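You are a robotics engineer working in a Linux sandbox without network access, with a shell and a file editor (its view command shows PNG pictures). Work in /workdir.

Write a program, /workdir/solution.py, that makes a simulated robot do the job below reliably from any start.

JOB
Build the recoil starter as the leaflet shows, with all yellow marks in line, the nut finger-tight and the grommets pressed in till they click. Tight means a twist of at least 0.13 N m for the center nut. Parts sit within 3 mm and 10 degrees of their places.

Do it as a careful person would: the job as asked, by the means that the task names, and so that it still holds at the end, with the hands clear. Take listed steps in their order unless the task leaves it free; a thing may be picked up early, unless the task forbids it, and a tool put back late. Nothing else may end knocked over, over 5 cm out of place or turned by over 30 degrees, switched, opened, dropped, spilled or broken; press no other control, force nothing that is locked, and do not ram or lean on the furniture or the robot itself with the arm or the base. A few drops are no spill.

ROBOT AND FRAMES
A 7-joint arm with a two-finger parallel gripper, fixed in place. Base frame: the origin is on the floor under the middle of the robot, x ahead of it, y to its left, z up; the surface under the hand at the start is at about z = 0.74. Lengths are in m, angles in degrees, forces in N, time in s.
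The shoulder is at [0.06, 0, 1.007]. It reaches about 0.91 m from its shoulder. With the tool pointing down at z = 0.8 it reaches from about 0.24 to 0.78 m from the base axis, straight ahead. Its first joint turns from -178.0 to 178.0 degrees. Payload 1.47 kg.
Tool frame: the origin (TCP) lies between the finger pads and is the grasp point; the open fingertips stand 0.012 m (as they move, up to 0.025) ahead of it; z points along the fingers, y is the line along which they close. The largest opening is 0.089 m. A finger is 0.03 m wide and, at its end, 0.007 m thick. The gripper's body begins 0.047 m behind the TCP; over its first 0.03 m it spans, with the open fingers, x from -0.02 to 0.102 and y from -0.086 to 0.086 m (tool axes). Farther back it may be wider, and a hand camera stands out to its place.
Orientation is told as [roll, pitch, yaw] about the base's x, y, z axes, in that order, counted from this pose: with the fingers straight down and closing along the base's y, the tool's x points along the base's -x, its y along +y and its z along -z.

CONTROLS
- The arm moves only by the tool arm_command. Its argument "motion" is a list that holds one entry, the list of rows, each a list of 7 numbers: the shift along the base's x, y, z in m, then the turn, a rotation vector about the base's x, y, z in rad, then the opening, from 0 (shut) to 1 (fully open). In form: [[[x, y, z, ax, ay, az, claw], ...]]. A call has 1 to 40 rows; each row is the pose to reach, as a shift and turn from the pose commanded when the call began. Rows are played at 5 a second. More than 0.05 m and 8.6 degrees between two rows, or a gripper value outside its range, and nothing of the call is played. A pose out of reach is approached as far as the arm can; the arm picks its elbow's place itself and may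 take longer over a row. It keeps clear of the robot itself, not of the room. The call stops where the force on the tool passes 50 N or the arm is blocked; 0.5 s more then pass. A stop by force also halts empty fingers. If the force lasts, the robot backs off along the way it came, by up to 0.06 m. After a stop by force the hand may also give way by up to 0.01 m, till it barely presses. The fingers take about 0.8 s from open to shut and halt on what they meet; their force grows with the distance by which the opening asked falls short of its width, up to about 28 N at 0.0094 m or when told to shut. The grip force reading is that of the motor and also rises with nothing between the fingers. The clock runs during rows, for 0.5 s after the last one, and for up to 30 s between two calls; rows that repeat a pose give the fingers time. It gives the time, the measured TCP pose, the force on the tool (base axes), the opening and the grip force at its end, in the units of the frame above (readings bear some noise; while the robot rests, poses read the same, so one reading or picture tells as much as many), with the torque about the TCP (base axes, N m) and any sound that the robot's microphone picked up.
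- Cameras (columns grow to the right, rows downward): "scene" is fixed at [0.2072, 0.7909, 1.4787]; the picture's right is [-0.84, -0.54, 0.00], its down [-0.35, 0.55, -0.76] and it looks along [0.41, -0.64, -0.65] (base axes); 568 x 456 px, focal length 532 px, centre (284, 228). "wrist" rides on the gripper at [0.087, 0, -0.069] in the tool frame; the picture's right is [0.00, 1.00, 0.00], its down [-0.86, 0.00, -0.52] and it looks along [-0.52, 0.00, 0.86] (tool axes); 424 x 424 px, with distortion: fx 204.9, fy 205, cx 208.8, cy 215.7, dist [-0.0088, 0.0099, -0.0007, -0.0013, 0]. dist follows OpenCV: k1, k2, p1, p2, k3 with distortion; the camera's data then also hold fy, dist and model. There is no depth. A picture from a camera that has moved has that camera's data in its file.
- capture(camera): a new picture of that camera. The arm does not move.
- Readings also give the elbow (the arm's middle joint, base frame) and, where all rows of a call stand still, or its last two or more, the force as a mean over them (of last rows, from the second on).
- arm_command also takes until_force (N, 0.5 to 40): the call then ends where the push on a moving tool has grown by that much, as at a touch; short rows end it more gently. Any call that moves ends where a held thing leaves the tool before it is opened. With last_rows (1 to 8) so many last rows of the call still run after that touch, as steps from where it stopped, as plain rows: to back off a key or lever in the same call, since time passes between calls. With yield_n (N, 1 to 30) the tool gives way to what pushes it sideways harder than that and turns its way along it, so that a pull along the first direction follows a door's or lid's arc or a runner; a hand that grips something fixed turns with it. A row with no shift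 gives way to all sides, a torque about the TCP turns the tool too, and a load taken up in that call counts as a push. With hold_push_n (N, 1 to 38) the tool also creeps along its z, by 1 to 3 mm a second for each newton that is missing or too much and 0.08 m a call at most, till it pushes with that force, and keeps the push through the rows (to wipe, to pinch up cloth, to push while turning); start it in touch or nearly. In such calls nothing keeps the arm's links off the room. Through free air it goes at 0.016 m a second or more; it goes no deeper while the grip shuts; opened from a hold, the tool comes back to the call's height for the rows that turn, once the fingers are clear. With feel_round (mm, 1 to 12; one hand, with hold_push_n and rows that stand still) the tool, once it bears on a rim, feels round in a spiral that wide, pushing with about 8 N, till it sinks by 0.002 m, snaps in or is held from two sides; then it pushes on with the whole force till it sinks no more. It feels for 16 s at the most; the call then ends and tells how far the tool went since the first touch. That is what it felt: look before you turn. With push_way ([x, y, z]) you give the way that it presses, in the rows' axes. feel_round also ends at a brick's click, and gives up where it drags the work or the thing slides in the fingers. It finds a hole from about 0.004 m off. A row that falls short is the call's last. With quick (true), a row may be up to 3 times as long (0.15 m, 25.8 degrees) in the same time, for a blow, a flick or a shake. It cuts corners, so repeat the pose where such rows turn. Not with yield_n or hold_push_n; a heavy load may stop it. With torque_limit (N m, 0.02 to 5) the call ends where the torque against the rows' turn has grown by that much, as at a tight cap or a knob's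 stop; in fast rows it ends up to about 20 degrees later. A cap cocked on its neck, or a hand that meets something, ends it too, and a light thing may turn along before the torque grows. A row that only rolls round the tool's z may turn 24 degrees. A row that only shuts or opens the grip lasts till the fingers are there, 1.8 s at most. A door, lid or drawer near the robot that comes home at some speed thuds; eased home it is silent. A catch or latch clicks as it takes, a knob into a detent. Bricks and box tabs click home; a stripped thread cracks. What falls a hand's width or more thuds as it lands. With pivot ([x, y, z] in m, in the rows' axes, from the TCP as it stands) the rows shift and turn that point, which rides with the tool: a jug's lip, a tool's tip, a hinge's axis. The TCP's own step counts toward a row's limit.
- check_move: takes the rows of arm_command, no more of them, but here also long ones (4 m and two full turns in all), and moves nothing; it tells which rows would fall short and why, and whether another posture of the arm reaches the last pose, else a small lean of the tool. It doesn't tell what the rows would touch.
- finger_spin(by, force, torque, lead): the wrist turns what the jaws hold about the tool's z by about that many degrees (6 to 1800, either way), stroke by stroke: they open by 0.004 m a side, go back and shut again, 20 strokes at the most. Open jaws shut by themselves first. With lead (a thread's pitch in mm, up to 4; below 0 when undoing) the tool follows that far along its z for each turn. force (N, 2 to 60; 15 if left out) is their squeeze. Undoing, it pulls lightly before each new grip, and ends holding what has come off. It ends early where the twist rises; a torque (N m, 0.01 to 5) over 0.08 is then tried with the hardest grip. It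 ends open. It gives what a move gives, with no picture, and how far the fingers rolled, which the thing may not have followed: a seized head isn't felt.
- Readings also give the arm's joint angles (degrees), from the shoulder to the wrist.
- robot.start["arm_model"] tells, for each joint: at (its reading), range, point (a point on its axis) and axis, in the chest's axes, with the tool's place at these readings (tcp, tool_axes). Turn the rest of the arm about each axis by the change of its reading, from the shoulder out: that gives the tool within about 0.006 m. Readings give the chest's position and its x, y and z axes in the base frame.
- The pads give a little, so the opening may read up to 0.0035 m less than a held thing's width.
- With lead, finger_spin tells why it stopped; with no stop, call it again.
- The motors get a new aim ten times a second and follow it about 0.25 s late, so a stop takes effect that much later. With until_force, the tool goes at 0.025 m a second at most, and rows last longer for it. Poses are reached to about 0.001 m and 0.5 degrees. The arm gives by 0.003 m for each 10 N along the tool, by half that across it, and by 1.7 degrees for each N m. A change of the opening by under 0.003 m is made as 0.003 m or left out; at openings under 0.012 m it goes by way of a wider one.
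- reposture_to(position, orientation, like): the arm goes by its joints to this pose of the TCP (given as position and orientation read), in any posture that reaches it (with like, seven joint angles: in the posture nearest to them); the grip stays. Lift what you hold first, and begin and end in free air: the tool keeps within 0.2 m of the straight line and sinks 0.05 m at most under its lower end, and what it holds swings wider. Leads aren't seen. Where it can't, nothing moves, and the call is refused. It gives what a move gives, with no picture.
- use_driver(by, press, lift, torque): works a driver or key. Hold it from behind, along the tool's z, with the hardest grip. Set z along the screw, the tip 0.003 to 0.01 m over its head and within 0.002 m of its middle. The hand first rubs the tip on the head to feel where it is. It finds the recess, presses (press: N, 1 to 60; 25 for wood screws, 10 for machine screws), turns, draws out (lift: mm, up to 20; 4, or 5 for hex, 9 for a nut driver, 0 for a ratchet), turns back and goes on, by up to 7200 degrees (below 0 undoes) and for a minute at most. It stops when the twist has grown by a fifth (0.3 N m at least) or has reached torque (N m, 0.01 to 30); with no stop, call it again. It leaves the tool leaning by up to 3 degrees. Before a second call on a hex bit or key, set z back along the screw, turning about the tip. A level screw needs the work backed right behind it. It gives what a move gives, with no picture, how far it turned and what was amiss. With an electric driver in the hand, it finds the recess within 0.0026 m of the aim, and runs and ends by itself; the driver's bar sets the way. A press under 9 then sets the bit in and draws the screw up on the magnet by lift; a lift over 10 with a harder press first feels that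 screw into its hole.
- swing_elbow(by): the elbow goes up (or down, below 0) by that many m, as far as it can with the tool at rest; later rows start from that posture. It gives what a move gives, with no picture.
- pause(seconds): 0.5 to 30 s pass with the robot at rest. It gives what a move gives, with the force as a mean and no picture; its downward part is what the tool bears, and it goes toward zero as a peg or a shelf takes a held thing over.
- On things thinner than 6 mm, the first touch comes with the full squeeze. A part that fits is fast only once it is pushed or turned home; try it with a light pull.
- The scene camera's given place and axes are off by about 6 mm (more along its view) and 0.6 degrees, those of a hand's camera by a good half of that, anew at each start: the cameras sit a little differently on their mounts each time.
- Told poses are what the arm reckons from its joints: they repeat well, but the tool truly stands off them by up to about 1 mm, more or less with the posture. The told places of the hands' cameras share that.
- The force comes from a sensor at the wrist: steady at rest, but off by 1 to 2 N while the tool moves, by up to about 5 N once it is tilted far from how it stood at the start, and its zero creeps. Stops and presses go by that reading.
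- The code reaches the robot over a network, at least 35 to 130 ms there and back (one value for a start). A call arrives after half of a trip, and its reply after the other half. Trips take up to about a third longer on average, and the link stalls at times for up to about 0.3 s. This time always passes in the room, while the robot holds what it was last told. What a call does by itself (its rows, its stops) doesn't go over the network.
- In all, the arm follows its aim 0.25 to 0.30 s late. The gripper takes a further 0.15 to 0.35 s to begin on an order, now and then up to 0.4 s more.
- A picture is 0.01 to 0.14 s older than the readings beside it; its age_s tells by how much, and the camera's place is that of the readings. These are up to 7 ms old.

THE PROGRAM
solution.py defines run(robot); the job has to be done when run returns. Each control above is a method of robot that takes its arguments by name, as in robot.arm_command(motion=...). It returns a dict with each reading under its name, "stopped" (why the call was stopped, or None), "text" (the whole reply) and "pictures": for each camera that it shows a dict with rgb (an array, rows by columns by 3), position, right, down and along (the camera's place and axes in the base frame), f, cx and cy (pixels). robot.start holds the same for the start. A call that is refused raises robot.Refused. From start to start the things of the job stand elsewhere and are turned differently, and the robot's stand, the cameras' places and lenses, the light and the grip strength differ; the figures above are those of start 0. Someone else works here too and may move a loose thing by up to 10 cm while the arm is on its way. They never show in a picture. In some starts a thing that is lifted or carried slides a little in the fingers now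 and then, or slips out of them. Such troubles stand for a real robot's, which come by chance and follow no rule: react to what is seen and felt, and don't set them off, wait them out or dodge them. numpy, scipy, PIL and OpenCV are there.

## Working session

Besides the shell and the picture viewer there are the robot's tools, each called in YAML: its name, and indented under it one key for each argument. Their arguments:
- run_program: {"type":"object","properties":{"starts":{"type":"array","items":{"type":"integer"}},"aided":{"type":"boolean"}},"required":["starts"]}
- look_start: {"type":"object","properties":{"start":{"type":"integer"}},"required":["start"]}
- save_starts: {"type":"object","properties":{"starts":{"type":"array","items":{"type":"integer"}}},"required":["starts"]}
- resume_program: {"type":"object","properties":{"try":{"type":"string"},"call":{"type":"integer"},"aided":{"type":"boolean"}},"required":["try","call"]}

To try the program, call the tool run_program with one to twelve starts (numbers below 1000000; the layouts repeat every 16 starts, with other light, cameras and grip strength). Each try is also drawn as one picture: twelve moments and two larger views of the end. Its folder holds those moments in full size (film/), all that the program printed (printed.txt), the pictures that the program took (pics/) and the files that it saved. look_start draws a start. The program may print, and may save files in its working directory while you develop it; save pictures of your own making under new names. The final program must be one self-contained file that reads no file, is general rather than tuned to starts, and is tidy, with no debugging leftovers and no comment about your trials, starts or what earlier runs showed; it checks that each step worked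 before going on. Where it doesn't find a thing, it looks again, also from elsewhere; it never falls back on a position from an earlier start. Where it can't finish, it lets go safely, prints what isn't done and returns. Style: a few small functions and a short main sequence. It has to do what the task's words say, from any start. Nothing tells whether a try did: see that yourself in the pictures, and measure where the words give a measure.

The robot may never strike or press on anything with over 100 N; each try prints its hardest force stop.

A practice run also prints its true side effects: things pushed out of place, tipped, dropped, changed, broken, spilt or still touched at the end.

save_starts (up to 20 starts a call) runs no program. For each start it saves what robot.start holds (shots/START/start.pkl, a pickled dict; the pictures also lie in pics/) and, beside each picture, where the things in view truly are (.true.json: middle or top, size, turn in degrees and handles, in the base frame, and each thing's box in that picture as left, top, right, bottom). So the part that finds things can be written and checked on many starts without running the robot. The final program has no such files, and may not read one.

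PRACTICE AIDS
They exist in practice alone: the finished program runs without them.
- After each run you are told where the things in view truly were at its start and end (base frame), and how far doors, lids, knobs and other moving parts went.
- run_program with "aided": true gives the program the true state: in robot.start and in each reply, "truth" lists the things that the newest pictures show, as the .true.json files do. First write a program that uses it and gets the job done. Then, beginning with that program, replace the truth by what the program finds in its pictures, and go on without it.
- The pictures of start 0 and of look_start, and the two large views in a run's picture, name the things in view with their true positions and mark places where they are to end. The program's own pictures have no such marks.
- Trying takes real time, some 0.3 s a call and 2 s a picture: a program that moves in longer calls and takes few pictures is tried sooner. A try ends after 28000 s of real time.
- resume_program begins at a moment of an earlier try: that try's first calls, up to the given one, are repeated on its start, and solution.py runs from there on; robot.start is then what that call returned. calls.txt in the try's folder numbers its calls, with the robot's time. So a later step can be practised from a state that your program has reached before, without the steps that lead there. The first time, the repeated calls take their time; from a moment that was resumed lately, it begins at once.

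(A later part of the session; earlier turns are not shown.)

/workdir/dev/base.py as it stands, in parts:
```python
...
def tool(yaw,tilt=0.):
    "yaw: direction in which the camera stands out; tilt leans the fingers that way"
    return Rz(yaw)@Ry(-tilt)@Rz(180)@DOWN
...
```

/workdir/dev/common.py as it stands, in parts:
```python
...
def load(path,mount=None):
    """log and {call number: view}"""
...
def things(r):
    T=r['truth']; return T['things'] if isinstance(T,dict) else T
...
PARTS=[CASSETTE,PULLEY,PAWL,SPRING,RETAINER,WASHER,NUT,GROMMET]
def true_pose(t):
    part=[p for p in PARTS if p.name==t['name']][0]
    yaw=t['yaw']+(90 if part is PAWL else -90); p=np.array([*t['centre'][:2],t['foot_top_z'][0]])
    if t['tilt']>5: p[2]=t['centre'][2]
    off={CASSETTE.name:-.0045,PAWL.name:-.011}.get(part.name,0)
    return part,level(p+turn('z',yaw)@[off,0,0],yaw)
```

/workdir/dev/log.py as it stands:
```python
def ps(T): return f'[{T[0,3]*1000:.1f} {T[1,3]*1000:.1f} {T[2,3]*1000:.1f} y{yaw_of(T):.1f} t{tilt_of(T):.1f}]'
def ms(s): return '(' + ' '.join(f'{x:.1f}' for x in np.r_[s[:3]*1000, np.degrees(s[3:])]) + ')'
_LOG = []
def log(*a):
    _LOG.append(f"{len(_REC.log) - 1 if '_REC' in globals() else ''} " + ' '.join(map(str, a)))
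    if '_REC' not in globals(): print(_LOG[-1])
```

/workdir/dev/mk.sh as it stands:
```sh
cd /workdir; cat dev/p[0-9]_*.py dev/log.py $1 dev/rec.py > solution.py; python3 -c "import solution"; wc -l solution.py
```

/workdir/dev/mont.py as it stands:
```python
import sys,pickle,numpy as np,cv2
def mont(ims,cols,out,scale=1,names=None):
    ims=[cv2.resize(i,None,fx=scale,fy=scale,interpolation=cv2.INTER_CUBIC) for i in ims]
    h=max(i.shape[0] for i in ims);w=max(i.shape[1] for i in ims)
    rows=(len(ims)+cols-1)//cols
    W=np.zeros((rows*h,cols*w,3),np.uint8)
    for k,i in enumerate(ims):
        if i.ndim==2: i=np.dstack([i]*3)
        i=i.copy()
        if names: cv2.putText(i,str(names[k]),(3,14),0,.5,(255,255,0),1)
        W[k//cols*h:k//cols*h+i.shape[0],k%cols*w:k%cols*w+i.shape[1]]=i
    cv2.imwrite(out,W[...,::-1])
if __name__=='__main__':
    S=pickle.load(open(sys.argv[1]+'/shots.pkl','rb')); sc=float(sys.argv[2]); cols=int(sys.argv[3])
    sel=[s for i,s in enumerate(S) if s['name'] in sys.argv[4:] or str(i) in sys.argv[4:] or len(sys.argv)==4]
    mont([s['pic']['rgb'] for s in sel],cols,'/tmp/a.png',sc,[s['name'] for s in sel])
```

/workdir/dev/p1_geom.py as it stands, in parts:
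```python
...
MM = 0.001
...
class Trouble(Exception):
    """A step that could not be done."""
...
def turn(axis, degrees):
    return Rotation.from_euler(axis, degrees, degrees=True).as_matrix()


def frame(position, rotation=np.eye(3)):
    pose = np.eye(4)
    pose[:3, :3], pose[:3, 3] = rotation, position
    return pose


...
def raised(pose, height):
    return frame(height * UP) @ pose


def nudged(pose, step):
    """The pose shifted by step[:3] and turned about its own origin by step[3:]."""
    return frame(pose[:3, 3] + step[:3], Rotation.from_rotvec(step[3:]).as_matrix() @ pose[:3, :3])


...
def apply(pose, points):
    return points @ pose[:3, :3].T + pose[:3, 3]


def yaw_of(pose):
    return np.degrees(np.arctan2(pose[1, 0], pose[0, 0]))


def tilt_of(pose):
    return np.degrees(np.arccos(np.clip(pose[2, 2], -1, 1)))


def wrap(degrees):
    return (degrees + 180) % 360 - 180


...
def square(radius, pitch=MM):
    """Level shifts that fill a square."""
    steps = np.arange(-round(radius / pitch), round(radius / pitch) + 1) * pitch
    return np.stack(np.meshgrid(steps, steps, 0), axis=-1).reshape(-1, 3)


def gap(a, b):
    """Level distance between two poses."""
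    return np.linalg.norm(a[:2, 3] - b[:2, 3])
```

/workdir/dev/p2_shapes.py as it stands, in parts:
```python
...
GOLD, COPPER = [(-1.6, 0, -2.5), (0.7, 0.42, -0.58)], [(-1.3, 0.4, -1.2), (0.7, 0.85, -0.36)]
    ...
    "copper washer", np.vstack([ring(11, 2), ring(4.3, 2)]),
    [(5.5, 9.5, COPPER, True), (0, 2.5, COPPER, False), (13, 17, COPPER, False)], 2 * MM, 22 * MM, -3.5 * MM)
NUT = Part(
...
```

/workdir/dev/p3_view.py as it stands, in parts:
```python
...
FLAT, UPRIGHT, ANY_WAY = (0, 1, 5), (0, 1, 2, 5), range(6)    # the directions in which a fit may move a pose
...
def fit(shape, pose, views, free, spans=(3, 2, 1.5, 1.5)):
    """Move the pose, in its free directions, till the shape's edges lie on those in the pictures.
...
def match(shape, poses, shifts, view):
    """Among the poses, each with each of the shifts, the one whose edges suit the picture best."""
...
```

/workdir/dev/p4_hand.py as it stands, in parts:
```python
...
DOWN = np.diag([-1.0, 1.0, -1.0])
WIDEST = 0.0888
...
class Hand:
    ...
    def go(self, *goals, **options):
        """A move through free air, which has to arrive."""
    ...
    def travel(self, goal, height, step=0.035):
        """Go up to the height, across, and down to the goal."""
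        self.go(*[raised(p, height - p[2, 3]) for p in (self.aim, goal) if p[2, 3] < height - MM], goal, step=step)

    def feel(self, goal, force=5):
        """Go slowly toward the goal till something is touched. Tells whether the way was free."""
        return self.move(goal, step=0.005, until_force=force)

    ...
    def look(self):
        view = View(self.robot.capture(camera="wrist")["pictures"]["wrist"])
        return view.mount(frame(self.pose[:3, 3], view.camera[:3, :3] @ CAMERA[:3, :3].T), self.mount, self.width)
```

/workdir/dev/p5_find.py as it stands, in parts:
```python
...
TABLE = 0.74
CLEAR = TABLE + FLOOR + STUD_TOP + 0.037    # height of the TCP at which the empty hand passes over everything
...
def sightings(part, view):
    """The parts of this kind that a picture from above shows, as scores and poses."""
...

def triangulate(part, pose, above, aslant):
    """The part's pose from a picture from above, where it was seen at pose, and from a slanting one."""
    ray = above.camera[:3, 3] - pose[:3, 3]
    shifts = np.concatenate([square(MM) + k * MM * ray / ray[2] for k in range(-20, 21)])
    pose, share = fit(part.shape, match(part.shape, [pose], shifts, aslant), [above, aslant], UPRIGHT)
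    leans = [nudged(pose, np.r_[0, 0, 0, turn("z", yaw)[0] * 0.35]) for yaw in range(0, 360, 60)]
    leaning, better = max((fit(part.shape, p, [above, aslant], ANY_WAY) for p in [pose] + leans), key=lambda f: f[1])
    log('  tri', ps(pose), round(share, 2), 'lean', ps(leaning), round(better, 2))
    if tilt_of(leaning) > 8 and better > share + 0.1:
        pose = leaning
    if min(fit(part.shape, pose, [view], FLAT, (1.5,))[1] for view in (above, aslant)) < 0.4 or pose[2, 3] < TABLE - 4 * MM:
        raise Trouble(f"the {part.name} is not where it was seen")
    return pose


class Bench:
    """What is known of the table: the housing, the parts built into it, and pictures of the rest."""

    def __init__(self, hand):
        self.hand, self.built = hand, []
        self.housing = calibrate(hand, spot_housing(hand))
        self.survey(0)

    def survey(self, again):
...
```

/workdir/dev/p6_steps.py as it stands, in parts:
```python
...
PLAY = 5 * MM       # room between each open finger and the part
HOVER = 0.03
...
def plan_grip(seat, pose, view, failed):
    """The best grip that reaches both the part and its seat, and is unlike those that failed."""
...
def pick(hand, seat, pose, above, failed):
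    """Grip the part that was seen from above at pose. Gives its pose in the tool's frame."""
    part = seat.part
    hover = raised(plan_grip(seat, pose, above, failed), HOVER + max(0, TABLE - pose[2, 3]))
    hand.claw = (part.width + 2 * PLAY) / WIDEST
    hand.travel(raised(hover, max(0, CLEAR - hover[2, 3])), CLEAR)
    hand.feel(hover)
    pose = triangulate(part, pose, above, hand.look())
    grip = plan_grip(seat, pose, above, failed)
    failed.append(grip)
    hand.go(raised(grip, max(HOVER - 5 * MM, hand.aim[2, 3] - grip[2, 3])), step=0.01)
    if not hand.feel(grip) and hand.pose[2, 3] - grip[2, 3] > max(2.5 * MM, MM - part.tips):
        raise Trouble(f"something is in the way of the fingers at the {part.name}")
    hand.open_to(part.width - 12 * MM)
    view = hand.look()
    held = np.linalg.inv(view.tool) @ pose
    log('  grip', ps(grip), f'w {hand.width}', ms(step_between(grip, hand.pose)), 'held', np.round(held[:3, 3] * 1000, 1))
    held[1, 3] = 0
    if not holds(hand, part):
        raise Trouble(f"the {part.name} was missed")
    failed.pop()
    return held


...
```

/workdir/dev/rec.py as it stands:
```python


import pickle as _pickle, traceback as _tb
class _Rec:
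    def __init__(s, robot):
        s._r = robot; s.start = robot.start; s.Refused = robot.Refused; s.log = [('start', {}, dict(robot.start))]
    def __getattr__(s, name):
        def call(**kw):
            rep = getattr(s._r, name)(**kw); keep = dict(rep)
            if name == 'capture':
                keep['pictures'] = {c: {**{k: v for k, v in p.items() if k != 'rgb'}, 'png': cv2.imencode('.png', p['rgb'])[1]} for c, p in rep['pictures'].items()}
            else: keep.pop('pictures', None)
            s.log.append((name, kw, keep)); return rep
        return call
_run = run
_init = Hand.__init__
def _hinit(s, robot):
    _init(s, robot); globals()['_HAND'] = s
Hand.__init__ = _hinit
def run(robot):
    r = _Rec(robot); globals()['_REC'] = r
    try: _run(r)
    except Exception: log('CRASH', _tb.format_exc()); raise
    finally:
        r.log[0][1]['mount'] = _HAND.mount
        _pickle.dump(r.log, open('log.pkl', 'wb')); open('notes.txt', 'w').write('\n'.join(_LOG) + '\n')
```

View /tmp/m.png

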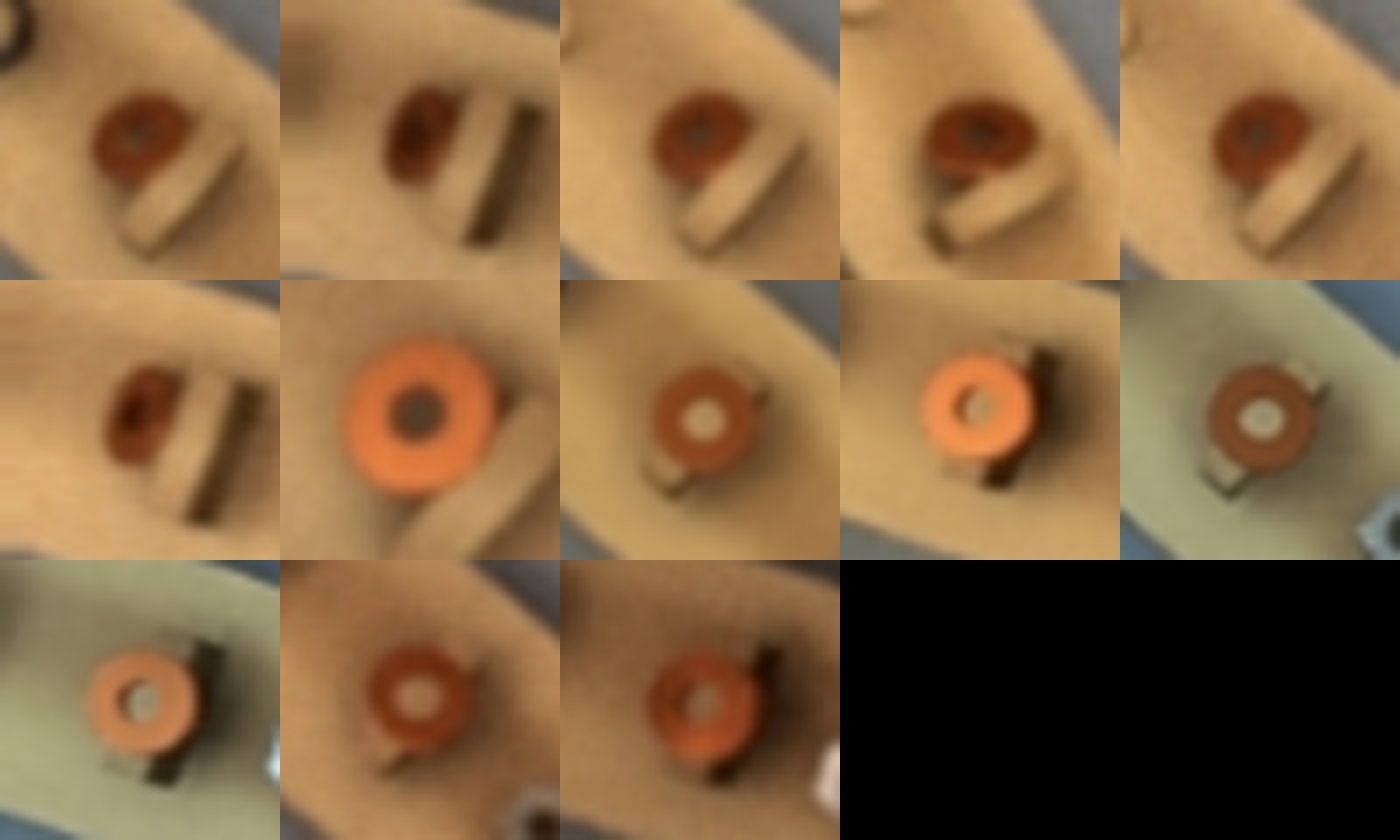

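```bash
cd /workdir && python3 - <<'E'
def sub(f,a,b):
    s=open(f).read(); assert s.count(a)==1,(f,a,s.count(a)); open(f,'w').write(s.replace(a,b))
sub('dev/p2_shapes.py','[(5.5, 9.5, COPPER, True), (0, 2.5, COPPER, False), (13, 17, COPPER, False)]','[(5, 8.5, COPPER, True), (13, 17, COPPER, False)]')
f='dev/p5_find.py'
s=open(f).read()
a=s.index('def triangulate'); b=s.index('class Bench')
s=s[:a]+'''def triangulate(part, pose, views):
    """The part's pose from a picture from above, where it was seen at pose, and from slanting ones after it."""
    ray = views[0].camera[:3, 3] - pose[:3, 3]
    shifts = np.concatenate([square(MM) + k * MM * ray / ray[2] for k in range(-24, 25)])
    pose, share = fit(part.shape, match(part.shape, [pose], shifts, views[-1]), views, UPRIGHT)
    leans = [nudged(pose, np.r_[0, 0, 0, turn("z", yaw)[0] * 0.35]) for yaw in range(0, 360, 60)]
    leaning, better = max((fit(part.shape, p, views, ANY_WAY) for p in [pose] + leans), key=lambda f: f[1])
    log('  tri', ps(pose), round(share, 2), 'lean', ps(leaning), round(better, 2))
    if tilt_of(leaning) > 8 and better > share + 0.1:
        pose = leaning
    if min(fit(part.shape, pose, [view], FLAT, (1.5,))[1] for view in views) < 0.35 or pose[2, 3] < TABLE - 4 * MM:
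        raise Trouble(f"the {part.name} is not where it was seen")
    return pose


'''+s[b:]
open(f,'w').write(s)
sub('dev/p6_steps.py','''    part = seat.part
    hover = raised(plan_grip(seat, pose, above, failed), HOVER + max(0, TABLE - pose[2, 3]))
    hand.claw = (part.width + 2 * PLAY) / WIDEST
    hand.travel(raised(hover, max(0, CLEAR - hover[2, 3])), CLEAR)
    hand.feel(hover)
    pose = triangulate(part, pose, above, hand.look())
    grip = plan_grip(seat, pose, above, failed)
    failed.append(grip)
    hand.go(raised(grip, max(HOVER - 5 * MM, hand.aim[2, 3] - grip[2, 3])), step=0.01)
''','''    part, views = seat.part, [above]
    grip = raised(plan_grip(seat, pose, above, failed), max(0, TABLE - pose[2, 3]))
    hand.claw = (part.width + 2 * PLAY) / WIDEST
    for _ in range(2):
        hand.travel(raised(grip, max(HOVER, CLEAR - grip[2, 3])), CLEAR)
        hand.feel(raised(grip, HOVER))
        views.append(hand.look())
        pose = triangulate(part, pose, views)
        grip = plan_grip(seat, pose, above, failed)
        if abs(wrap(yaw_of(grip) - yaw_of(hand.pose))) < 25:
            break
    failed.append(grip)
    hand.go(raised(grip, max(HOVER - 5 * MM, hand.aim[2, 3] - grip[2, 3])), step=0.01)
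''')
E
cat > dev/t_survey.py <<'E'
exec(open('/workdir/dev/common.py').read())
import json,re
def layout(s):
    T=json.load(open(glob.glob(f'/workdir/shots/{s%16}/pics/*scene*.true.json')[0])); T=T['things'] if isinstance(T,dict) else T
    return [true_pose(t) for t in T if t['name'] in [p.name for p in PARTS]]
parts=[p for p in PARTS if len(sys.argv)<3 or any(a in p.name for a in sys.argv[2:])]
for r in sorted(glob.glob(sys.argv[1])):
    N=open(r+'/notes.txt').read().split('\n')
    c=[int(l.split()[0]) for l in N if ' cal ' in l]; e=[int(l.split()[0]) for l in N if ' == ' in l]
    if not c or not e: continue
    L,V=load(r); views=[V[k] for k in V if c[0]<k<=e[0]]
    lay=layout(int(re.findall(r'start(\d+)',r)[0])); out=r[5:]
    for part in parts:
        S=[s for v in views for s in sightings(part,v)]; T=[p for k,p in lay if k is part]
        best=[max([s for s,p in S if gap(p,t)<.02],default=0) for t in T]
        false=max([s for s,p in S if all(gap(p,t)>.02 for t in T)],default=0)
        out+=f' | {part.name.split()[1][:4]} {min(best,default=-1):.2f}/{false:.2f}'
    print(out,flush=True)
E
python3 dev/t_survey.py 'runs/008_*'
```

```text
008_start33 | cass 0.69/0.00 | pull 0.91/0.10 | pawl 0.73/0.36 | spri 0.85/0.30 | reta 0.73/0.00 | wash 0.94/0.22 | nut 0.92/0.21 | grom 0.73/0.00
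008_start34 | cass 0.56/0.00 | pull 0.82/0.11 | pawl 0.49/0.21 | spri 0.90/0.27 | reta 0.62/0.00 | wash 0.85/0.29 | nut 0.55/0.15 | grom 0.31/0.00
008_start35 | cass 0.70/0.00 | pull 0.91/0.08 | pawl 0.78/0.25 | spri 0.87/0.23 | reta 0.83/0.08 | wash 0.93/0.19 | nut 0.98/0.00 | grom 0.82/0.00
008_start36 | cass 0.70/0.00 | pull 0.90/0.12 | pawl 0.73/0.00 | spri 0.87/0.28 | reta 0.72/0.00 | wash 0.97/0.25 | nut 0.90/0.17 | grom 0.61/0.10
008_start37 | cass 0.67/0.00 | pull 0.87/0.09 | pawl 0.66/0.12 | spri 0.90/0.29 | reta 0.69/0.00 | wash 0.86/0.28 | nut 0.69/0.00 | grom 0.47/0.00
008_start38 | cass 0.44/0.09 | pull 0.81/0.08 | pawl 0.67/0.15 | spri 0.83/0.34 | reta 0.60/0.05 | wash 0.84/0.22 | nut 0.74/0.00 | grom 0.43/0.00
008_start39 | cass 0.65/0.06 | pull 0.84/0.10 | pawl 0.65/0.14 | spri 0.88/0.32 | reta 0.78/0.06 | wash 0.95/0.17 | nut 0.93/0.23 | grom 0.63/0.12
008_start40 | cass 0.58/0.05 | pull 0.87/0.09 | pawl 0.68/0.25 | spri 0.76/0.26 | reta 0.74/0.00 | wash 0.84/0.09 | nut 0.95/0.16 | grom 0.62/0.00
008_start44 | cass 0.75/0.00 | pull 0.83/0.13 | pawl 0.79/0.00 | spri 0.93/0.26 | reta 0.87/0.00 | wash 0.95/0.14 | nut 0.85/0.23 | grom 0.73/0.00
008_start46 | cass 0.66/0.00 | pull 0.88/0.08 | pawl 0.63/0.26 | spri 0.87/0.26 | reta 0.66/0.00 | wash 0.91/0.24 | nut 0.60/0.00 | grom 0.39/0.00
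008_start47 | cass 0.65/0.00 | pull 0.82/0.10 | pawl 0.52/0.13 | spri 0.91/0.24 | reta 0.66/0.00 | wash 0.57/0.29 | nut 0.73/0.00 | grom 0.40/0.00
```

```bash
cd /workdir && sh dev/mk.sh
```

```text
948 solution.py
```

run_program:
  starts: [48,49,50,51,52,53,54,55,56,58,60,63]
  aided: true

```text
start 48: the program ran to its end; ended at 648 s after 283 calls; force stops 0; side effects: none; picture: runs/009_start48/film.png
truly, at the start (base frame, m): spring cassette middle [0.74, 0.005, 0.75], turned -104.0 degrees; rope pulley middle [0.721, 0.455, 0.752], turned -55.0 degrees; starter pawl middle [0.539, 0.072, 0.745], turned -95.0 degrees; starter pawl middle [0.609, 0.044, 0.745], turned -89.0 degrees; starter pawl middle [0.648, -0.002, 0.745], turned -78.0 degrees; friction spring middle [0.557, 0.5, 0.752], turned -97.0 degrees; pawl retainer middle [0.826, -0.108, 0.745], turned -121.0 degrees; copper washer middle [0.555, 0.445, 0.757], turned -90.0 degrees; center nut middle [0.555, 0.39, 0.754], turned -90.0 degrees; mounting grommet middle [0.535, 0.005, 0.755], turned -90.0 degrees; mounting grommet middle [0.535, -0.045, 0.755], turned -90.0 degrees; mounting grommet middle [0.535, -0.095, 0.755], turned -90.0 degrees
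truly, at the end (base frame, m): rope pulley middle [0.64, 0.2, 0.775], turned -90.0 degrees; starter pawl middle [0.653, 0.244, 0.782], turned 60.0 degrees; starter pawl middle [0.671, 0.168, 0.782], turned -62.0 degrees; starter pawl middle [0.596, 0.189, 0.782], turned 179.0 degrees; pawl retainer middle [0.641, 0.2, 0.795], turned -87.0 degrees; copper washer middle [0.64, 0.2, 0.801], turned -52.0 degrees; center nut middle [0.64, 0.2, 0.808], turned -85.0 degrees; mounting grommet middle [0.732, 0.2, 0.777], turned -86.0 degrees; mounting grommet middle [0.594, 0.12, 0.777], turned -69.0 degrees; mounting grommet middle [0.594, 0.279, 0.777], turned -87.0 degrees; leaflet middle [0.947, 0.232, 0.873], turned -89.0 degrees
mounting grommet: the arm stopped in row 11: the held thing left the tool; the commanded pose is now the measured one
The recoil starter is built.

start 49: the program ran to its end; ended at 599 s after 260 calls; force stops 0; side effects: none; picture: runs/009_start49/film.png
truly, at the start (base frame, m): spring cassette middle [0.712, 0.004, 0.75], turned -106.0 degrees; rope pulley middle [0.673, 0.443, 0.752], turned -87.0 degrees; starter pawl middle [0.616, 0.02, 0.745], turned -78.0 degrees; starter pawl middle [0.619, -0.045, 0.745], turned -111.0 degrees; starter pawl middle [0.629, -0.113, 0.745], turned -77.0 degrees; friction spring middle [0.555, 0.5, 0.752], turned -90.0 degrees; pawl retainer middle [0.765, -0.128, 0.745], turned -86.0 degrees; copper washer middle [0.555, 0.445, 0.757], turned -90.0 degrees; center nut middle [0.555, 0.39, 0.754], turned -85.0 degrees; mounting grommet middle [0.535, 0.005, 0.755], turned -90.0 degrees; mounting grommet middle [0.535, -0.045, 0.755], turned -90.0 degrees; mounting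 grommet middle [0.535, -0.095, 0.755], turned -90.0 degrees
truly, at the end (base frame, m): rope pulley middle [0.641, 0.2, 0.775], turned -92.0 degrees; starter pawl middle [0.655, 0.243, 0.782], turned 60.0 degrees; starter pawl middle [0.671, 0.167, 0.782], turned -61.0 degrees; starter pawl middle [0.598, 0.19, 0.782], turned 179.0 degrees; pawl retainer middle [0.641, 0.2, 0.795], turned -38.0 degrees; copper washer middle [0.64, 0.2, 0.801], turned -46.0 degrees; center nut middle [0.64, 0.2, 0.808], turned -88.0 degrees; mounting grommet middle [0.594, 0.279, 0.777], turned -71.0 degrees; mounting grommet middle [0.594, 0.12, 0.777], turned -70.0 degrees; mounting grommet middle [0.732, 0.2, 0.777], turned -60.0 degrees; leaflet middle [0.966, 0.182, 0.873], turned -84.0 degrees
The recoil starter is built.

start 50: the program ran to its end; ended at 596 s after 273 calls; force stops 0; side effects: none; picture: runs/009_start50/film.png
truly, at the start (base frame, m): spring cassette middle [0.718, 0.029, 0.75], turned -86.0 degrees; rope pulley middle [0.678, 0.448, 0.752], turned -89.0 degrees; starter pawl middle [0.609, -0.01, 0.745], turned -81.0 degrees; starter pawl middle [0.611, -0.055, 0.745], turned -105.0 degrees; starter pawl middle [0.615, -0.147, 0.745], turned -112.0 degrees; friction spring middle [0.555, 0.5, 0.752], turned -90.0 degrees; pawl retainer middle [0.725, -0.103, 0.745], turned -100.0 degrees; copper washer middle [0.555, 0.445, 0.757], turned -90.0 degrees; center nut middle [0.555, 0.39, 0.754], turned -90.0 degrees; mounting grommet middle [0.535, 0.005, 0.755], turned -90.0 degrees; mounting grommet middle [0.535, -0.045, 0.755], turned -90.0 degrees; mounting grommet middle [0.535, -0.095, 0.755], turned -90.0 degrees
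truly, at the end (base frame, m): rope pulley middle [0.64, 0.2, 0.775], turned -88.0 degrees; starter pawl middle [0.651, 0.245, 0.782], turned 62.0 degrees; starter pawl middle [0.598, 0.188, 0.782], turned -178.0 degrees; starter pawl middle [0.673, 0.169, 0.782], turned -58.0 degrees; pawl retainer middle [0.641, 0.2, 0.795], turned -21.0 degrees; copper washer middle [0.64, 0.2, 0.801], turned -61.0 degrees; center nut middle [0.64, 0.2, 0.808], turned -84.0 degrees; mounting grommet middle [0.594, 0.12, 0.777], turned -90.0 degrees; mounting grommet middle [0.732, 0.2, 0.777], turned -69.0 degrees; mounting grommet middle [0.594, 0.279, 0.777], turned -49.0 degrees; leaflet middle [0.947, 0.082, 0.873], turned -102.0 degrees
starter pawl: the starter pawl is not where it was seen
The recoil starter is built.

start 51: the program ran to its end; ended at 605 s after 259 calls; force stops 0; side effects: none; picture: runs/009_start51/film.png
truly, at the start (base frame, m): spring cassette middle [0.74, -0.005, 0.75], turned -96.0 degrees; rope pulley middle [0.707, 0.442, 0.752], turned -85.0 degrees; starter pawl middle [0.65, 0.05, 0.745], turned -74.0 degrees; starter pawl middle [0.621, -0.019, 0.745], turned -98.0 degrees; starter pawl middle [0.618, -0.123, 0.745], turned -107.0 degrees; friction spring middle [0.555, 0.5, 0.752], turned -90.0 degrees; pawl retainer middle [0.773, -0.101, 0.745], turned -84.0 degrees; copper washer middle [0.555, 0.445, 0.757], turned -90.0 degrees; center nut middle [0.558, 0.402, 0.754], turned -85.0 degrees; mounting grommet middle [0.535, 0.005, 0.755], turned -90.0 degrees; mounting grommet middle [0.535, -0.045, 0.755], turned -90.0 degrees; mounting grommet middle [0.535, -0.095, 0.755], turned -90.0 degrees
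truly, at the end (base frame, m): rope pulley middle [0.641, 0.2, 0.775], turned -90.0 degrees; starter pawl middle [0.653, 0.244, 0.782], turned 60.0 degrees; starter pawl middle [0.597, 0.189, 0.782], turned -179.0 degrees; starter pawl middle [0.673, 0.168, 0.782], turned -61.0 degrees; pawl retainer middle [0.64, 0.2, 0.795], turned -55.0 degrees; copper washer middle [0.64, 0.2, 0.801], turned -64.0 degrees; center nut middle [0.64, 0.2, 0.808], turned -19.0 degrees; mounting grommet middle [0.732, 0.2, 0.777], turned -85.0 degrees; mounting grommet middle [0.594, 0.12, 0.777], turned -69.0 degrees; mounting grommet middle [0.594, 0.279, 0.777], turned -50.0 degrees; leaflet middle [0.933, 0.212, 0.873], turned -97.0 degrees
The recoil starter is built.

start 52: the program ran to its end; ended at 591 s after 260 calls; force stops 0; side effects: none; picture: runs/009_start52/film.png
truly, at the start (base frame, m): spring cassette middle [0.744, 0.033, 0.75], turned -90.0 degrees; rope pulley middle [0.687, 0.413, 0.752], turned -95.0 degrees; starter pawl middle [0.659, 0.061, 0.745], turned -111.0 degrees; starter pawl middle [0.664, -0.029, 0.745], turned -108.0 degrees; starter pawl middle [0.617, -0.088, 0.745], turned -98.0 degrees; friction spring middle [0.555, 0.5, 0.752], turned -90.0 degrees; pawl retainer middle [0.743, -0.124, 0.745], turned -90.0 degrees; copper washer middle [0.555, 0.445, 0.757], turned -90.0 degrees; center nut middle [0.56, 0.405, 0.754], turned -91.0 degrees; mounting grommet middle [0.535, 0.005, 0.755], turned -90.0 degrees; mounting grommet middle [0.535, -0.045, 0.755], turned -90.0 degrees; mounting grommet middle [0.535, -0.095, 0.755], turned -90.0 degrees
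truly, at the end (base frame, m): rope pulley middle [0.641, 0.2, 0.775], turned -91.0 degrees; starter pawl middle [0.654, 0.244, 0.782], turned 59.0 degrees; starter pawl middle [0.597, 0.189, 0.782], turned 179.0 degrees; starter pawl middle [0.672, 0.167, 0.782], turned -60.0 degrees; pawl retainer middle [0.641, 0.2, 0.795], turned -42.0 degrees; copper washer middle [0.64, 0.2, 0.801], turned -64.0 degrees; center nut middle [0.64, 0.2, 0.808], turned -146.0 degrees; mounting grommet middle [0.732, 0.2, 0.777], turned -86.0 degrees; mounting grommet middle [0.594, 0.12, 0.777], turned -69.0 degrees; mounting grommet middle [0.594, 0.28, 0.777], turned -50.0 degrees; leaflet middle [0.931, 0.171, 0.873], turned -99.0 degrees
The recoil starter is built.

start 53: the program ran to its end; ended at 362 s after 212 calls; force stops 0; side effects: none; picture: runs/009_start53/film.png
truly, at the start (base frame, m): spring cassette middle [0.748, 0.043, 0.75], turned -61.0 degrees; rope pulley middle [0.687, 0.446, 0.752], turned -82.0 degrees; starter pawl middle [0.639, 0.021, 0.745], turned -67.0 degrees; starter pawl middle [0.655, -0.047, 0.745], turned -103.0 degrees; starter pawl middle [0.68, -0.135, 0.745], turned -65.0 degrees; friction spring middle [0.555, 0.5, 0.752], turned -90.0 degrees; pawl retainer middle [0.77, -0.132, 0.745], turned -93.0 degrees; copper washer middle [0.555, 0.445, 0.757], turned -90.0 degrees; center nut middle [0.555, 0.39, 0.754], turned -90.0 degrees; mounting grommet middle [0.535, 0.005, 0.755], turned -90.0 degrees; mounting grommet middle [0.535, -0.045, 0.755], turned -90.0 degrees; mounting grommet middle [0.535, -0.095, 0.755], turned -90.0 degrees
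truly, at the end (base frame, m): spring cassette middle [0.652, 0.236, 0.765], turned -20.0 degrees; rope pulley middle [0.687, 0.446, 0.752], turned -82.0 degrees; starter pawl middle [0.639, 0.021, 0.745], turned -67.0 degrees; starter pawl middle [0.655, -0.047, 0.745], turned -103.0 degrees; starter pawl middle [0.68, -0.135, 0.745], turned -65.0 degrees; friction spring middle [0.555, 0.5, 0.752], turned -90.0 degrees; pawl retainer middle [0.77, -0.132, 0.745], turned -93.0 degrees; copper washer middle [0.555, 0.445, 0.757], turned -90.0 degrees; center nut middle [0.555, 0.39, 0.754], turned -90.0 degrees; mounting grommet middle [0.535, 0.005, 0.755], turned -90.0 degrees; mounting grommet middle [0.535, -0.045, 0.755], turned -90.0 degrees; mounting grommet middle [0.535, -0.095, 0.755], turned -90.0 degrees
spring cassette: the arm stopped in row 12: the held thing left the tool; the commanded pose is now the measured one
spring cassette: the arm fell short of its goal
spring cassette: the arm fell short of its goal
spring cassette: the arm fell short of its goal
spring cassette: the arm fell short of its goal
spring cassette: the arm fell short of its goal
Not done: the spring cassette could not be fitted.

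start 54: the program ran to its end; ended at 632 s after 264 calls; force stops 0; side effects: none; picture: runs/009_start54/film.png
truly, at the start (base frame, m): spring cassette middle [0.766, 0.025, 0.75], turned -123.0 degrees; rope pulley middle [0.698, 0.418, 0.752], turned -82.0 degrees; starter pawl middle [0.689, -0.013, 0.745], turned -56.0 degrees; starter pawl middle [0.633, 0.032, 0.745], turned -83.0 degrees; starter pawl middle [0.666, -0.058, 0.745], turned -106.0 degrees; friction spring middle [0.555, 0.5, 0.752], turned -90.0 degrees; pawl retainer middle [0.802, -0.085, 0.745], turned -100.0 degrees; copper washer middle [0.555, 0.445, 0.757], turned -90.0 degrees; center nut middle [0.551, 0.407, 0.754], turned -86.0 degrees; mounting grommet middle [0.535, 0.005, 0.755], turned -90.0 degrees; mounting grommet middle [0.535, -0.045, 0.755], turned -90.0 degrees; mounting grommet middle [0.535, -0.095, 0.755], turned -90.0 degrees
truly, at the end (base frame, m): rope pulley middle [0.641, 0.2, 0.775], turned -91.0 degrees; starter pawl middle [0.672, 0.167, 0.782], turned -62.0 degrees; starter pawl middle [0.654, 0.243, 0.782], turned 62.0 degrees; starter pawl middle [0.597, 0.189, 0.782], turned 179.0 degrees; pawl retainer middle [0.641, 0.2, 0.795], turned -60.0 degrees; copper washer middle [0.64, 0.199, 0.801], turned -51.0 degrees; center nut middle [0.64, 0.2, 0.808], turned 150.0 degrees; mounting grommet middle [0.594, 0.279, 0.777], turned -72.0 degrees; mounting grommet middle [0.732, 0.2, 0.777], turned -65.0 degrees; mounting grommet middle [0.594, 0.12, 0.777], turned -66.0 degrees; leaflet middle [0.911, 0.311, 0.873], turned -93.0 degrees
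The recoil starter is built.

start 55: the program ran to its end; ended at 587 s after 259 calls; force stops 0; side effects: none; picture: runs/009_start55/film.png
truly, at the start (base frame, m): spring cassette middle [0.751, 0.039, 0.75], turned -77.0 degrees; rope pulley middle [0.692, 0.415, 0.752], turned -64.0 degrees; starter pawl middle [0.568, 0.059, 0.745], turned -101.0 degrees; starter pawl middle [0.624, 0.004, 0.745], turned -91.0 degrees; starter pawl middle [0.591, -0.097, 0.745], turned -88.0 degrees; friction spring middle [0.555, 0.5, 0.752], turned -90.0 degrees; pawl retainer middle [0.785, -0.111, 0.745], turned -94.0 degrees; copper washer middle [0.555, 0.445, 0.757], turned -90.0 degrees; center nut middle [0.551, 0.409, 0.754], turned -94.0 degrees; mounting grommet middle [0.535, 0.005, 0.755], turned -90.0 degrees; mounting grommet middle [0.535, -0.045, 0.755], turned -90.0 degrees; mounting grommet middle [0.535, -0.095, 0.755], turned -90.0 degrees
truly, at the end (base frame, m): rope pulley middle [0.639, 0.2, 0.775], turned -89.0 degrees; starter pawl middle [0.672, 0.169, 0.782], turned -59.0 degrees; starter pawl middle [0.596, 0.187, 0.782], turned -179.0 degrees; starter pawl middle [0.651, 0.244, 0.782], turned 61.0 degrees; pawl retainer middle [0.641, 0.2, 0.795], turned -64.0 degrees; copper washer middle [0.64, 0.2, 0.801], turned -73.0 degrees; center nut middle [0.64, 0.2, 0.808], turned 153.0 degrees; mounting grommet middle [0.732, 0.2, 0.777], turned -84.0 degrees; mounting grommet middle [0.594, 0.12, 0.777], turned -74.0 degrees; mounting grommet middle [0.594, 0.279, 0.777], turned -48.0 degrees; leaflet middle [0.939, 0.22, 0.873], turned -90.0 degrees
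The recoil starter is built.

start 56: the program ran to its end; ended at 602 s after 261 calls; force stops 0; side effects: none; picture: runs/009_start56/film.png
truly, at the start (base frame, m): spring cassette middle [0.735, 0.049, 0.75], turned -82.0 degrees; rope pulley middle [0.681, 0.435, 0.752], turned -104.0 degrees; starter pawl middle [0.63, 0.038, 0.745], turned -113.0 degrees; starter pawl middle [0.597, -0.047, 0.745], turned -95.0 degrees; starter pawl middle [0.676, -0.112, 0.745], turned -61.0 degrees; friction spring middle [0.555, 0.5, 0.752], turned -90.0 degrees; pawl retainer middle [0.78, -0.062, 0.745], turned -123.0 degrees; copper washer middle [0.554, 0.447, 0.757], turned -88.0 degrees; center nut middle [0.558, 0.407, 0.754], turned -96.0 degrees; mounting grommet middle [0.535, 0.005, 0.755], turned -90.0 degrees; mounting grommet middle [0.535, -0.045, 0.755], turned -90.0 degrees; mounting grommet middle [0.535, -0.095, 0.755], turned -90.0 degrees
truly, at the end (base frame, m): rope pulley middle [0.641, 0.2, 0.775], turned -89.0 degrees; starter pawl middle [0.673, 0.168, 0.782], turned -59.0 degrees; starter pawl middle [0.597, 0.188, 0.782], turned -177.0 degrees; starter pawl middle [0.652, 0.244, 0.782], turned 62.0 degrees; pawl retainer middle [0.641, 0.2, 0.795], turned -79.0 degrees; copper washer middle [0.641, 0.2, 0.801], turned -57.0 degrees; center nut middle [0.64, 0.2, 0.808], turned 153.0 degrees; mounting grommet middle [0.594, 0.12, 0.777], turned -90.0 degrees; mounting grommet middle [0.594, 0.279, 0.777], turned -54.0 degrees; mounting grommet middle [0.732, 0.2, 0.777], turned -59.0 degrees; leaflet middle [0.914, 0.25, 0.873], turned -87.0 degrees
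The recoil starter is built.

start 58: the program ran to its end; ended at 599 s after 261 calls; force stops 0; side effects: none; picture: runs/009_start58/film.png
truly, at the start (base frame, m): spring cassette middle [0.72, 0.022, 0.75], turned -87.0 degrees; rope pulley middle [0.787, 0.414, 0.752], turned -113.0 degrees; starter pawl middle [0.618, 0.06, 0.745], turned -93.0 degrees; starter pawl middle [0.621, -0.007, 0.745], turned -110.0 degrees; starter pawl middle [0.608, -0.14, 0.745], turned -92.0 degrees; friction spring middle [0.555, 0.5, 0.752], turned -90.0 degrees; pawl retainer middle [0.74, -0.092, 0.745], turned -93.0 degrees; copper washer middle [0.557, 0.445, 0.757], turned -90.0 degrees; center nut middle [0.552, 0.404, 0.754], turned -95.0 degrees; mounting grommet middle [0.535, 0.005, 0.755], turned -90.0 degrees; mounting grommet middle [0.535, -0.045, 0.755], turned -90.0 degrees; mounting grommet middle [0.535, -0.095, 0.755], turned -90.0 degrees
truly, at the end (base frame, m): rope pulley middle [0.64, 0.2, 0.775], turned -88.0 degrees; starter pawl middle [0.673, 0.169, 0.782], turned -59.0 degrees; starter pawl middle [0.598, 0.188, 0.782], turned -177.0 degrees; starter pawl middle [0.652, 0.244, 0.782], turned 61.0 degrees; pawl retainer middle [0.641, 0.2, 0.795], turned 16.0 degrees; copper washer middle [0.64, 0.2, 0.801], turned -64.0 degrees; center nut middle [0.64, 0.2, 0.808], turned 151.0 degrees; mounting grommet middle [0.732, 0.2, 0.777], turned -86.0 degrees; mounting grommet middle [0.594, 0.12, 0.777], turned -69.0 degrees; mounting grommet middle [0.594, 0.279, 0.777], turned -50.0 degrees; leaflet middle [0.913, 0.094, 0.873], turned -87.0 degrees
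The recoil starter is built.

start 60: the program ran to its end; ended at 598 s after 260 calls; force stops 0; side effects: none; picture: runs/009_start60/film.png
truly, at the start (base frame, m): spring cassette middle [0.738, -0.004, 0.75], turned -107.0 degrees; rope pulley middle [0.768, 0.408, 0.752], turned -78.0 degrees; starter pawl middle [0.658, 0.024, 0.745], turned -111.0 degrees; starter pawl middle [0.643, -0.03, 0.745], turned -94.0 degrees; starter pawl middle [0.647, -0.141, 0.745], turned -75.0 degrees; friction spring middle [0.555, 0.5, 0.752], turned -90.0 degrees; pawl retainer middle [0.734, -0.13, 0.745], turned -101.0 degrees; copper washer middle [0.555, 0.445, 0.757], turned -90.0 degrees; center nut middle [0.556, 0.406, 0.754], turned -86.0 degrees; mounting grommet middle [0.535, 0.005, 0.755], turned -90.0 degrees; mounting grommet middle [0.535, -0.045, 0.755], turned -90.0 degrees; mounting grommet middle [0.535, -0.095, 0.755], turned -90.0 degrees
truly, at the end (base frame, m): rope pulley middle [0.64, 0.2, 0.775], turned -90.0 degrees; starter pawl middle [0.672, 0.167, 0.782], turned -59.0 degrees; starter pawl middle [0.596, 0.189, 0.782], turned 180.0 degrees; starter pawl middle [0.653, 0.243, 0.782], turned 60.0 degrees; pawl retainer middle [0.64, 0.2, 0.795], turned -53.0 degrees; copper washer middle [0.64, 0.2, 0.801], turned -53.0 degrees; center nut middle [0.64, 0.2, 0.808], turned 153.0 degrees; mounting grommet middle [0.594, 0.279, 0.777], turned -76.0 degrees; mounting grommet middle [0.594, 0.12, 0.777], turned -69.0 degrees; mounting grommet middle [0.732, 0.2, 0.777], turned -59.0 degrees; leaflet middle [0.938, 0.082, 0.873], turned -79.0 degrees
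The recoil starter is built.

start 63: the program ran to its end; ended at 605 s after 263 calls; force stops 0; side effects: none; picture: runs/009_start63/film.png
truly, at the start (base frame, m): spring cassette middle [0.712, 0.003, 0.75], turned -79.0 degrees; rope pulley middle [0.698, 0.415, 0.752], turned -112.0 degrees; starter pawl middle [0.524, 0.068, 0.745], turned -96.0 degrees; starter pawl middle [0.639, 0.032, 0.745], turned -110.0 degrees; starter pawl middle [0.655, -0.055, 0.745], turned -85.0 degrees; friction spring middle [0.555, 0.5, 0.752], turned -90.0 degrees; pawl retainer middle [0.717, -0.139, 0.745], turned -87.0 degrees; copper washer middle [0.557, 0.458, 0.753], turned -94.0 degrees; center nut middle [0.555, 0.39, 0.754], turned -90.0 degrees; mounting grommet middle [0.535, 0.005, 0.755], turned -90.0 degrees; mounting grommet middle [0.535, -0.045, 0.755], turned -90.0 degrees; mounting grommet middle [0.535, -0.095, 0.755], turned -90.0 degrees
truly, at the end (base frame, m): rope pulley middle [0.64, 0.201, 0.775], turned -89.0 degrees; starter pawl middle [0.651, 0.245, 0.782], turned 60.0 degrees; starter pawl middle [0.673, 0.169, 0.782], turned -60.0 degrees; starter pawl middle [0.597, 0.189, 0.782], turned -179.0 degrees; pawl retainer middle [0.641, 0.2, 0.795], turned -28.0 degrees; copper washer middle [0.64, 0.2, 0.801], turned 179.0 degrees; center nut middle [0.64, 0.2, 0.808], turned 151.0 degrees; mounting grommet middle [0.732, 0.2, 0.777], turned -85.0 degrees; mounting grommet middle [0.594, 0.28, 0.777], turned -54.0 degrees; mounting grommet middle [0.594, 0.12, 0.777], turned -65.0 degrees; leaflet middle [0.934, 0.197, 0.873], turned -86.0 degrees
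The recoil starter is built.
```

```bash
cd /workdir && cat > dev/truth.py <<'E'
exec(open('/workdir/dev/common.py').read())
import re
P=lambda r: frame(r["position"], turn("xyz", r["orientation"]) @ DOWN)
for r in sorted(glob.glob(sys.argv[1])):
    L=pickle.load(open(r+'/log.pkl','rb')); N=[l for l in open(r+'/notes.txt').read().split('\n') if l[:1].isdigit()]
    notes={}
    for l in N: notes.setdefault(int(l.split()[0]),[]).append(l)
    name=None; held=None; print('---',r)
    for i,(n,k,rep) in enumerate(L):
        if rep.get('position') is not None: tool=P(rep)
        for l in notes.get(i,[]):
            if ' == ' in l: name=' '.join(l.split()[2:4]); held=None
            if '!!' in l: print(l[:150]); held=None
            if (' grip ' in l or ' hand ' in l) and rep.get('truth'):
                ts=[t for t in things(rep) if t['name']==name]
                if not ts: continue
                t=min(ts,key=lambda t:np.linalg.norm(np.array(t['centre'])-tool[:3,3]))
                rel=apply(np.linalg.inv(tool),np.array(t['centre']))*1000; st=np.r_[rel,wrap(t['yaw']-yaw_of(tool)),t['tilt']]
                if ' grip ' in l: held=st; g=tool
                elif held is not None:
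                    d=st-held; d[3]=wrap(d[3])
                    m=re.findall(r'\(([^)]*)\)',l); e=np.array(m[0].split(),float)
                    if np.abs(d[:3]).max()>1.3 or np.abs(d[3:]).max()>1.9 or abs(e[2])>2 or abs(e[5])>2: print(name,'true change',d.round(1),'|',l[:130])
E
python3 dev/truth.py 'runs/009_*'
```

```text
--- runs/009_start48
pawl retainer true change [-0.6 -0.3  0.2 -4.5  1. ] | 153   hand 0.0277 (0.0 0.0 0.7 0.0 0.0 0.0) 0.62 (-0.1 0.0 0.0 0.0 0.0 2.6) 0.6
copper washer true change [ 0.2  0.7 -0.6 26.   1. ] | 172   hand 0.0217 (0.0 0.0 -0.8 0.0 0.0 0.0) 0.61 (0.0 -0.0 0.0 -0.0 0.0 -0.0) 0.63
213 !! the arm stopped in row 11: the held thing left the tool; the commanded pose is now the measured one [583.5 81.0 862.7 y9.5 t179.8] 0.0076 thud
--- runs/009_start49
rope pulley true change [ 0.2 -0.8  1.3  0.1  0. ] | 54   hand 0.0449 (0.0 0.0 0.5 0.0 0.0 0.2) 0.78 (-0.0 -0.2 0.0 0.0 0.0 -0.3) 0.8
friction spring true change [ 0.4  0.3  0.7 -0.4  0. ] | 132   hand 0.0205 (0.0 0.0 2.5 0.0 0.0 0.0) 0.26 (-0.7 1.5 0.0 0.0 0.0 -0.1) 0.47
--- runs/009_start50
66 !! the starter pawl is not where it was seen [598.2 -10.7 799.5 y9.4 t179.9] 0.024 None
center nut true change [-0.5  0.3 -0.1  0.5  0. ] | 201   hand 0.0172 (0.0 0.0 -0.1 0.0 0.0 -2.5) 0.8 (0.1 -0.2 0.0 0.0 0.0 0.6) 0.95
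--- runs/009_start51
friction spring true change [0.3 0.2 0.5 0.  0. ] | 130   hand 0.0216 (0.0 0.0 2.6 0.0 0.0 0.0) 0.44 (1.4 0.6 0.0 -0.0 0.0 -0.2) 0.52
center nut true change [-1.  -0.1  0.4 -0.6  1. ] | 188   hand 0.0168 (0.0 0.0 -2.3 0.0 0.0 -1.3) 0.78 (0.0 -0.1 0.0 -0.0 -0.0 0.1) 0.8
--- runs/009_start52
center nut true change [-0.8 -0.1  0.3 -0.2  0. ] | 189   hand 0.0168 (0.0 0.0 0.4 -0.0 -0.0 -2.8) 0.73 (0.1 0.3 0.0 0.0 -0.0 0.8) 0.71
--- runs/009_start53
34 !! the arm stopped in row 12: the held thing left the tool; the commanded pose is now the measured one [641.3 198.0 851.7 y-0.4 t179.9] 0.0441 None
66 !! the arm fell short of its goal [309.9 -42.4 904.4 y12.8 t147.6] 0.0889 None
102 !! the arm fell short of its goal [309.8 -43.8 905.4 y12.8 t147.9] 0.0889 None
138 !! the arm fell short of its goal [310.9 -45.1 904.9 y12.3 t147.7] 0.0889 None
174 !! the arm fell short of its goal [309.4 -44.1 904.2 y12.7 t147.6] 0.0889 None
210 !! the arm fell short of its goal [309.9 -43.2 904.4 y13.2 t147.8] 0.0889 None
--- runs/009_start54
starter pawl true change [-0.9 -0.5 -1.   0.3  3. ] | 73   hand 0.014 (0.0 0.0 0.8 0.0 -0.0 0.6) 0.51 (0.2 0.1 0.0 -0.0 -0.0 -0.2) 0.53
starter pawl true change [-1.4  0.6 -0.6 -0.6  0. ] | 114   hand 0.014 (0.0 0.0 0.3 0.0 0.0 0.8) 0.85 (-0.0 -0.1 0.0 0.0 0.0 -0.1) 0.84
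pawl retainer true change [0.7 0.4 0.4 2.8 0. ] | 154   hand 0.0283 (0.0 0.0 0.1 0.0 0.0 0.0) 0.57 (-0.4 0.2 0.0 -0.0 -0.0 -1.3) 0.64
center nut true change [ 0.4 -0.7 -0.   0.2  0. ] | 192   hand 0.0168 (0.0 0.0 0.7 0.0 -0.0 -2.6) 0.82 (-0.1 0.1 0.0 0.0 0.0 -2.0) 0.81
--- runs/009_start55
--- runs/009_start56
friction spring true change [ 2.  -0.2  0.8 -0.8  1. ] | 131   hand 0.0208 (0.0 0.0 0.1 0.0 0.0 0.0) 0.68 (0.0 -0.2 0.0 0.0 0.0 -0.6) 0.6
center nut true change [-0.9 -0.7  0.5 -0.2  0. ] | 189   hand 0.0168 (0.0 0.0 0.3 -0.0 -0.0 3.2) 0.71 (0.0 -0.4 0.0 -0.0 -0.0 -2.4) 0.89
--- runs/009_start58
--- runs/009_start60
--- runs/009_start63
starter pawl true change [-1.  -2.1  0.4  0.3 -1. ] | 111   hand 0.0139 (0.0 0.0 -0.1 0.0 -0.0 0.3) 0.81 (-0.0 -0.1 0.0 -0.0 -0.0 -0.2) 0.86
friction spring true change [-1.6  0.6  0.4 -0.   0. ] | 130   hand 0.0207 (0.0 0.0 0.3 0.0 0.0 0.0) 0.56 (0.0 0.1 0.0 0.0 0.0 -1.1) 0.56
copper washer true change [  0.4   1.6  -0.8   0.9 -17. ] | 168   hand 0.0211 (0.0 0.0 -0.8 0.0 0.0 0.0) 0.8 (-0.0 0.1 0.0 0.0 -0.0 -0.5) 0.77
center nut true change [ 1.6  1.3 -0.4  0.6  0. ] | 190   hand 0.0167 (0.0 0.0 0.3 0.0 -0.0 4.5) 0.76 (-0.1 0.1 0.0 -0.0 -0.0 -0.9) 0.79
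```

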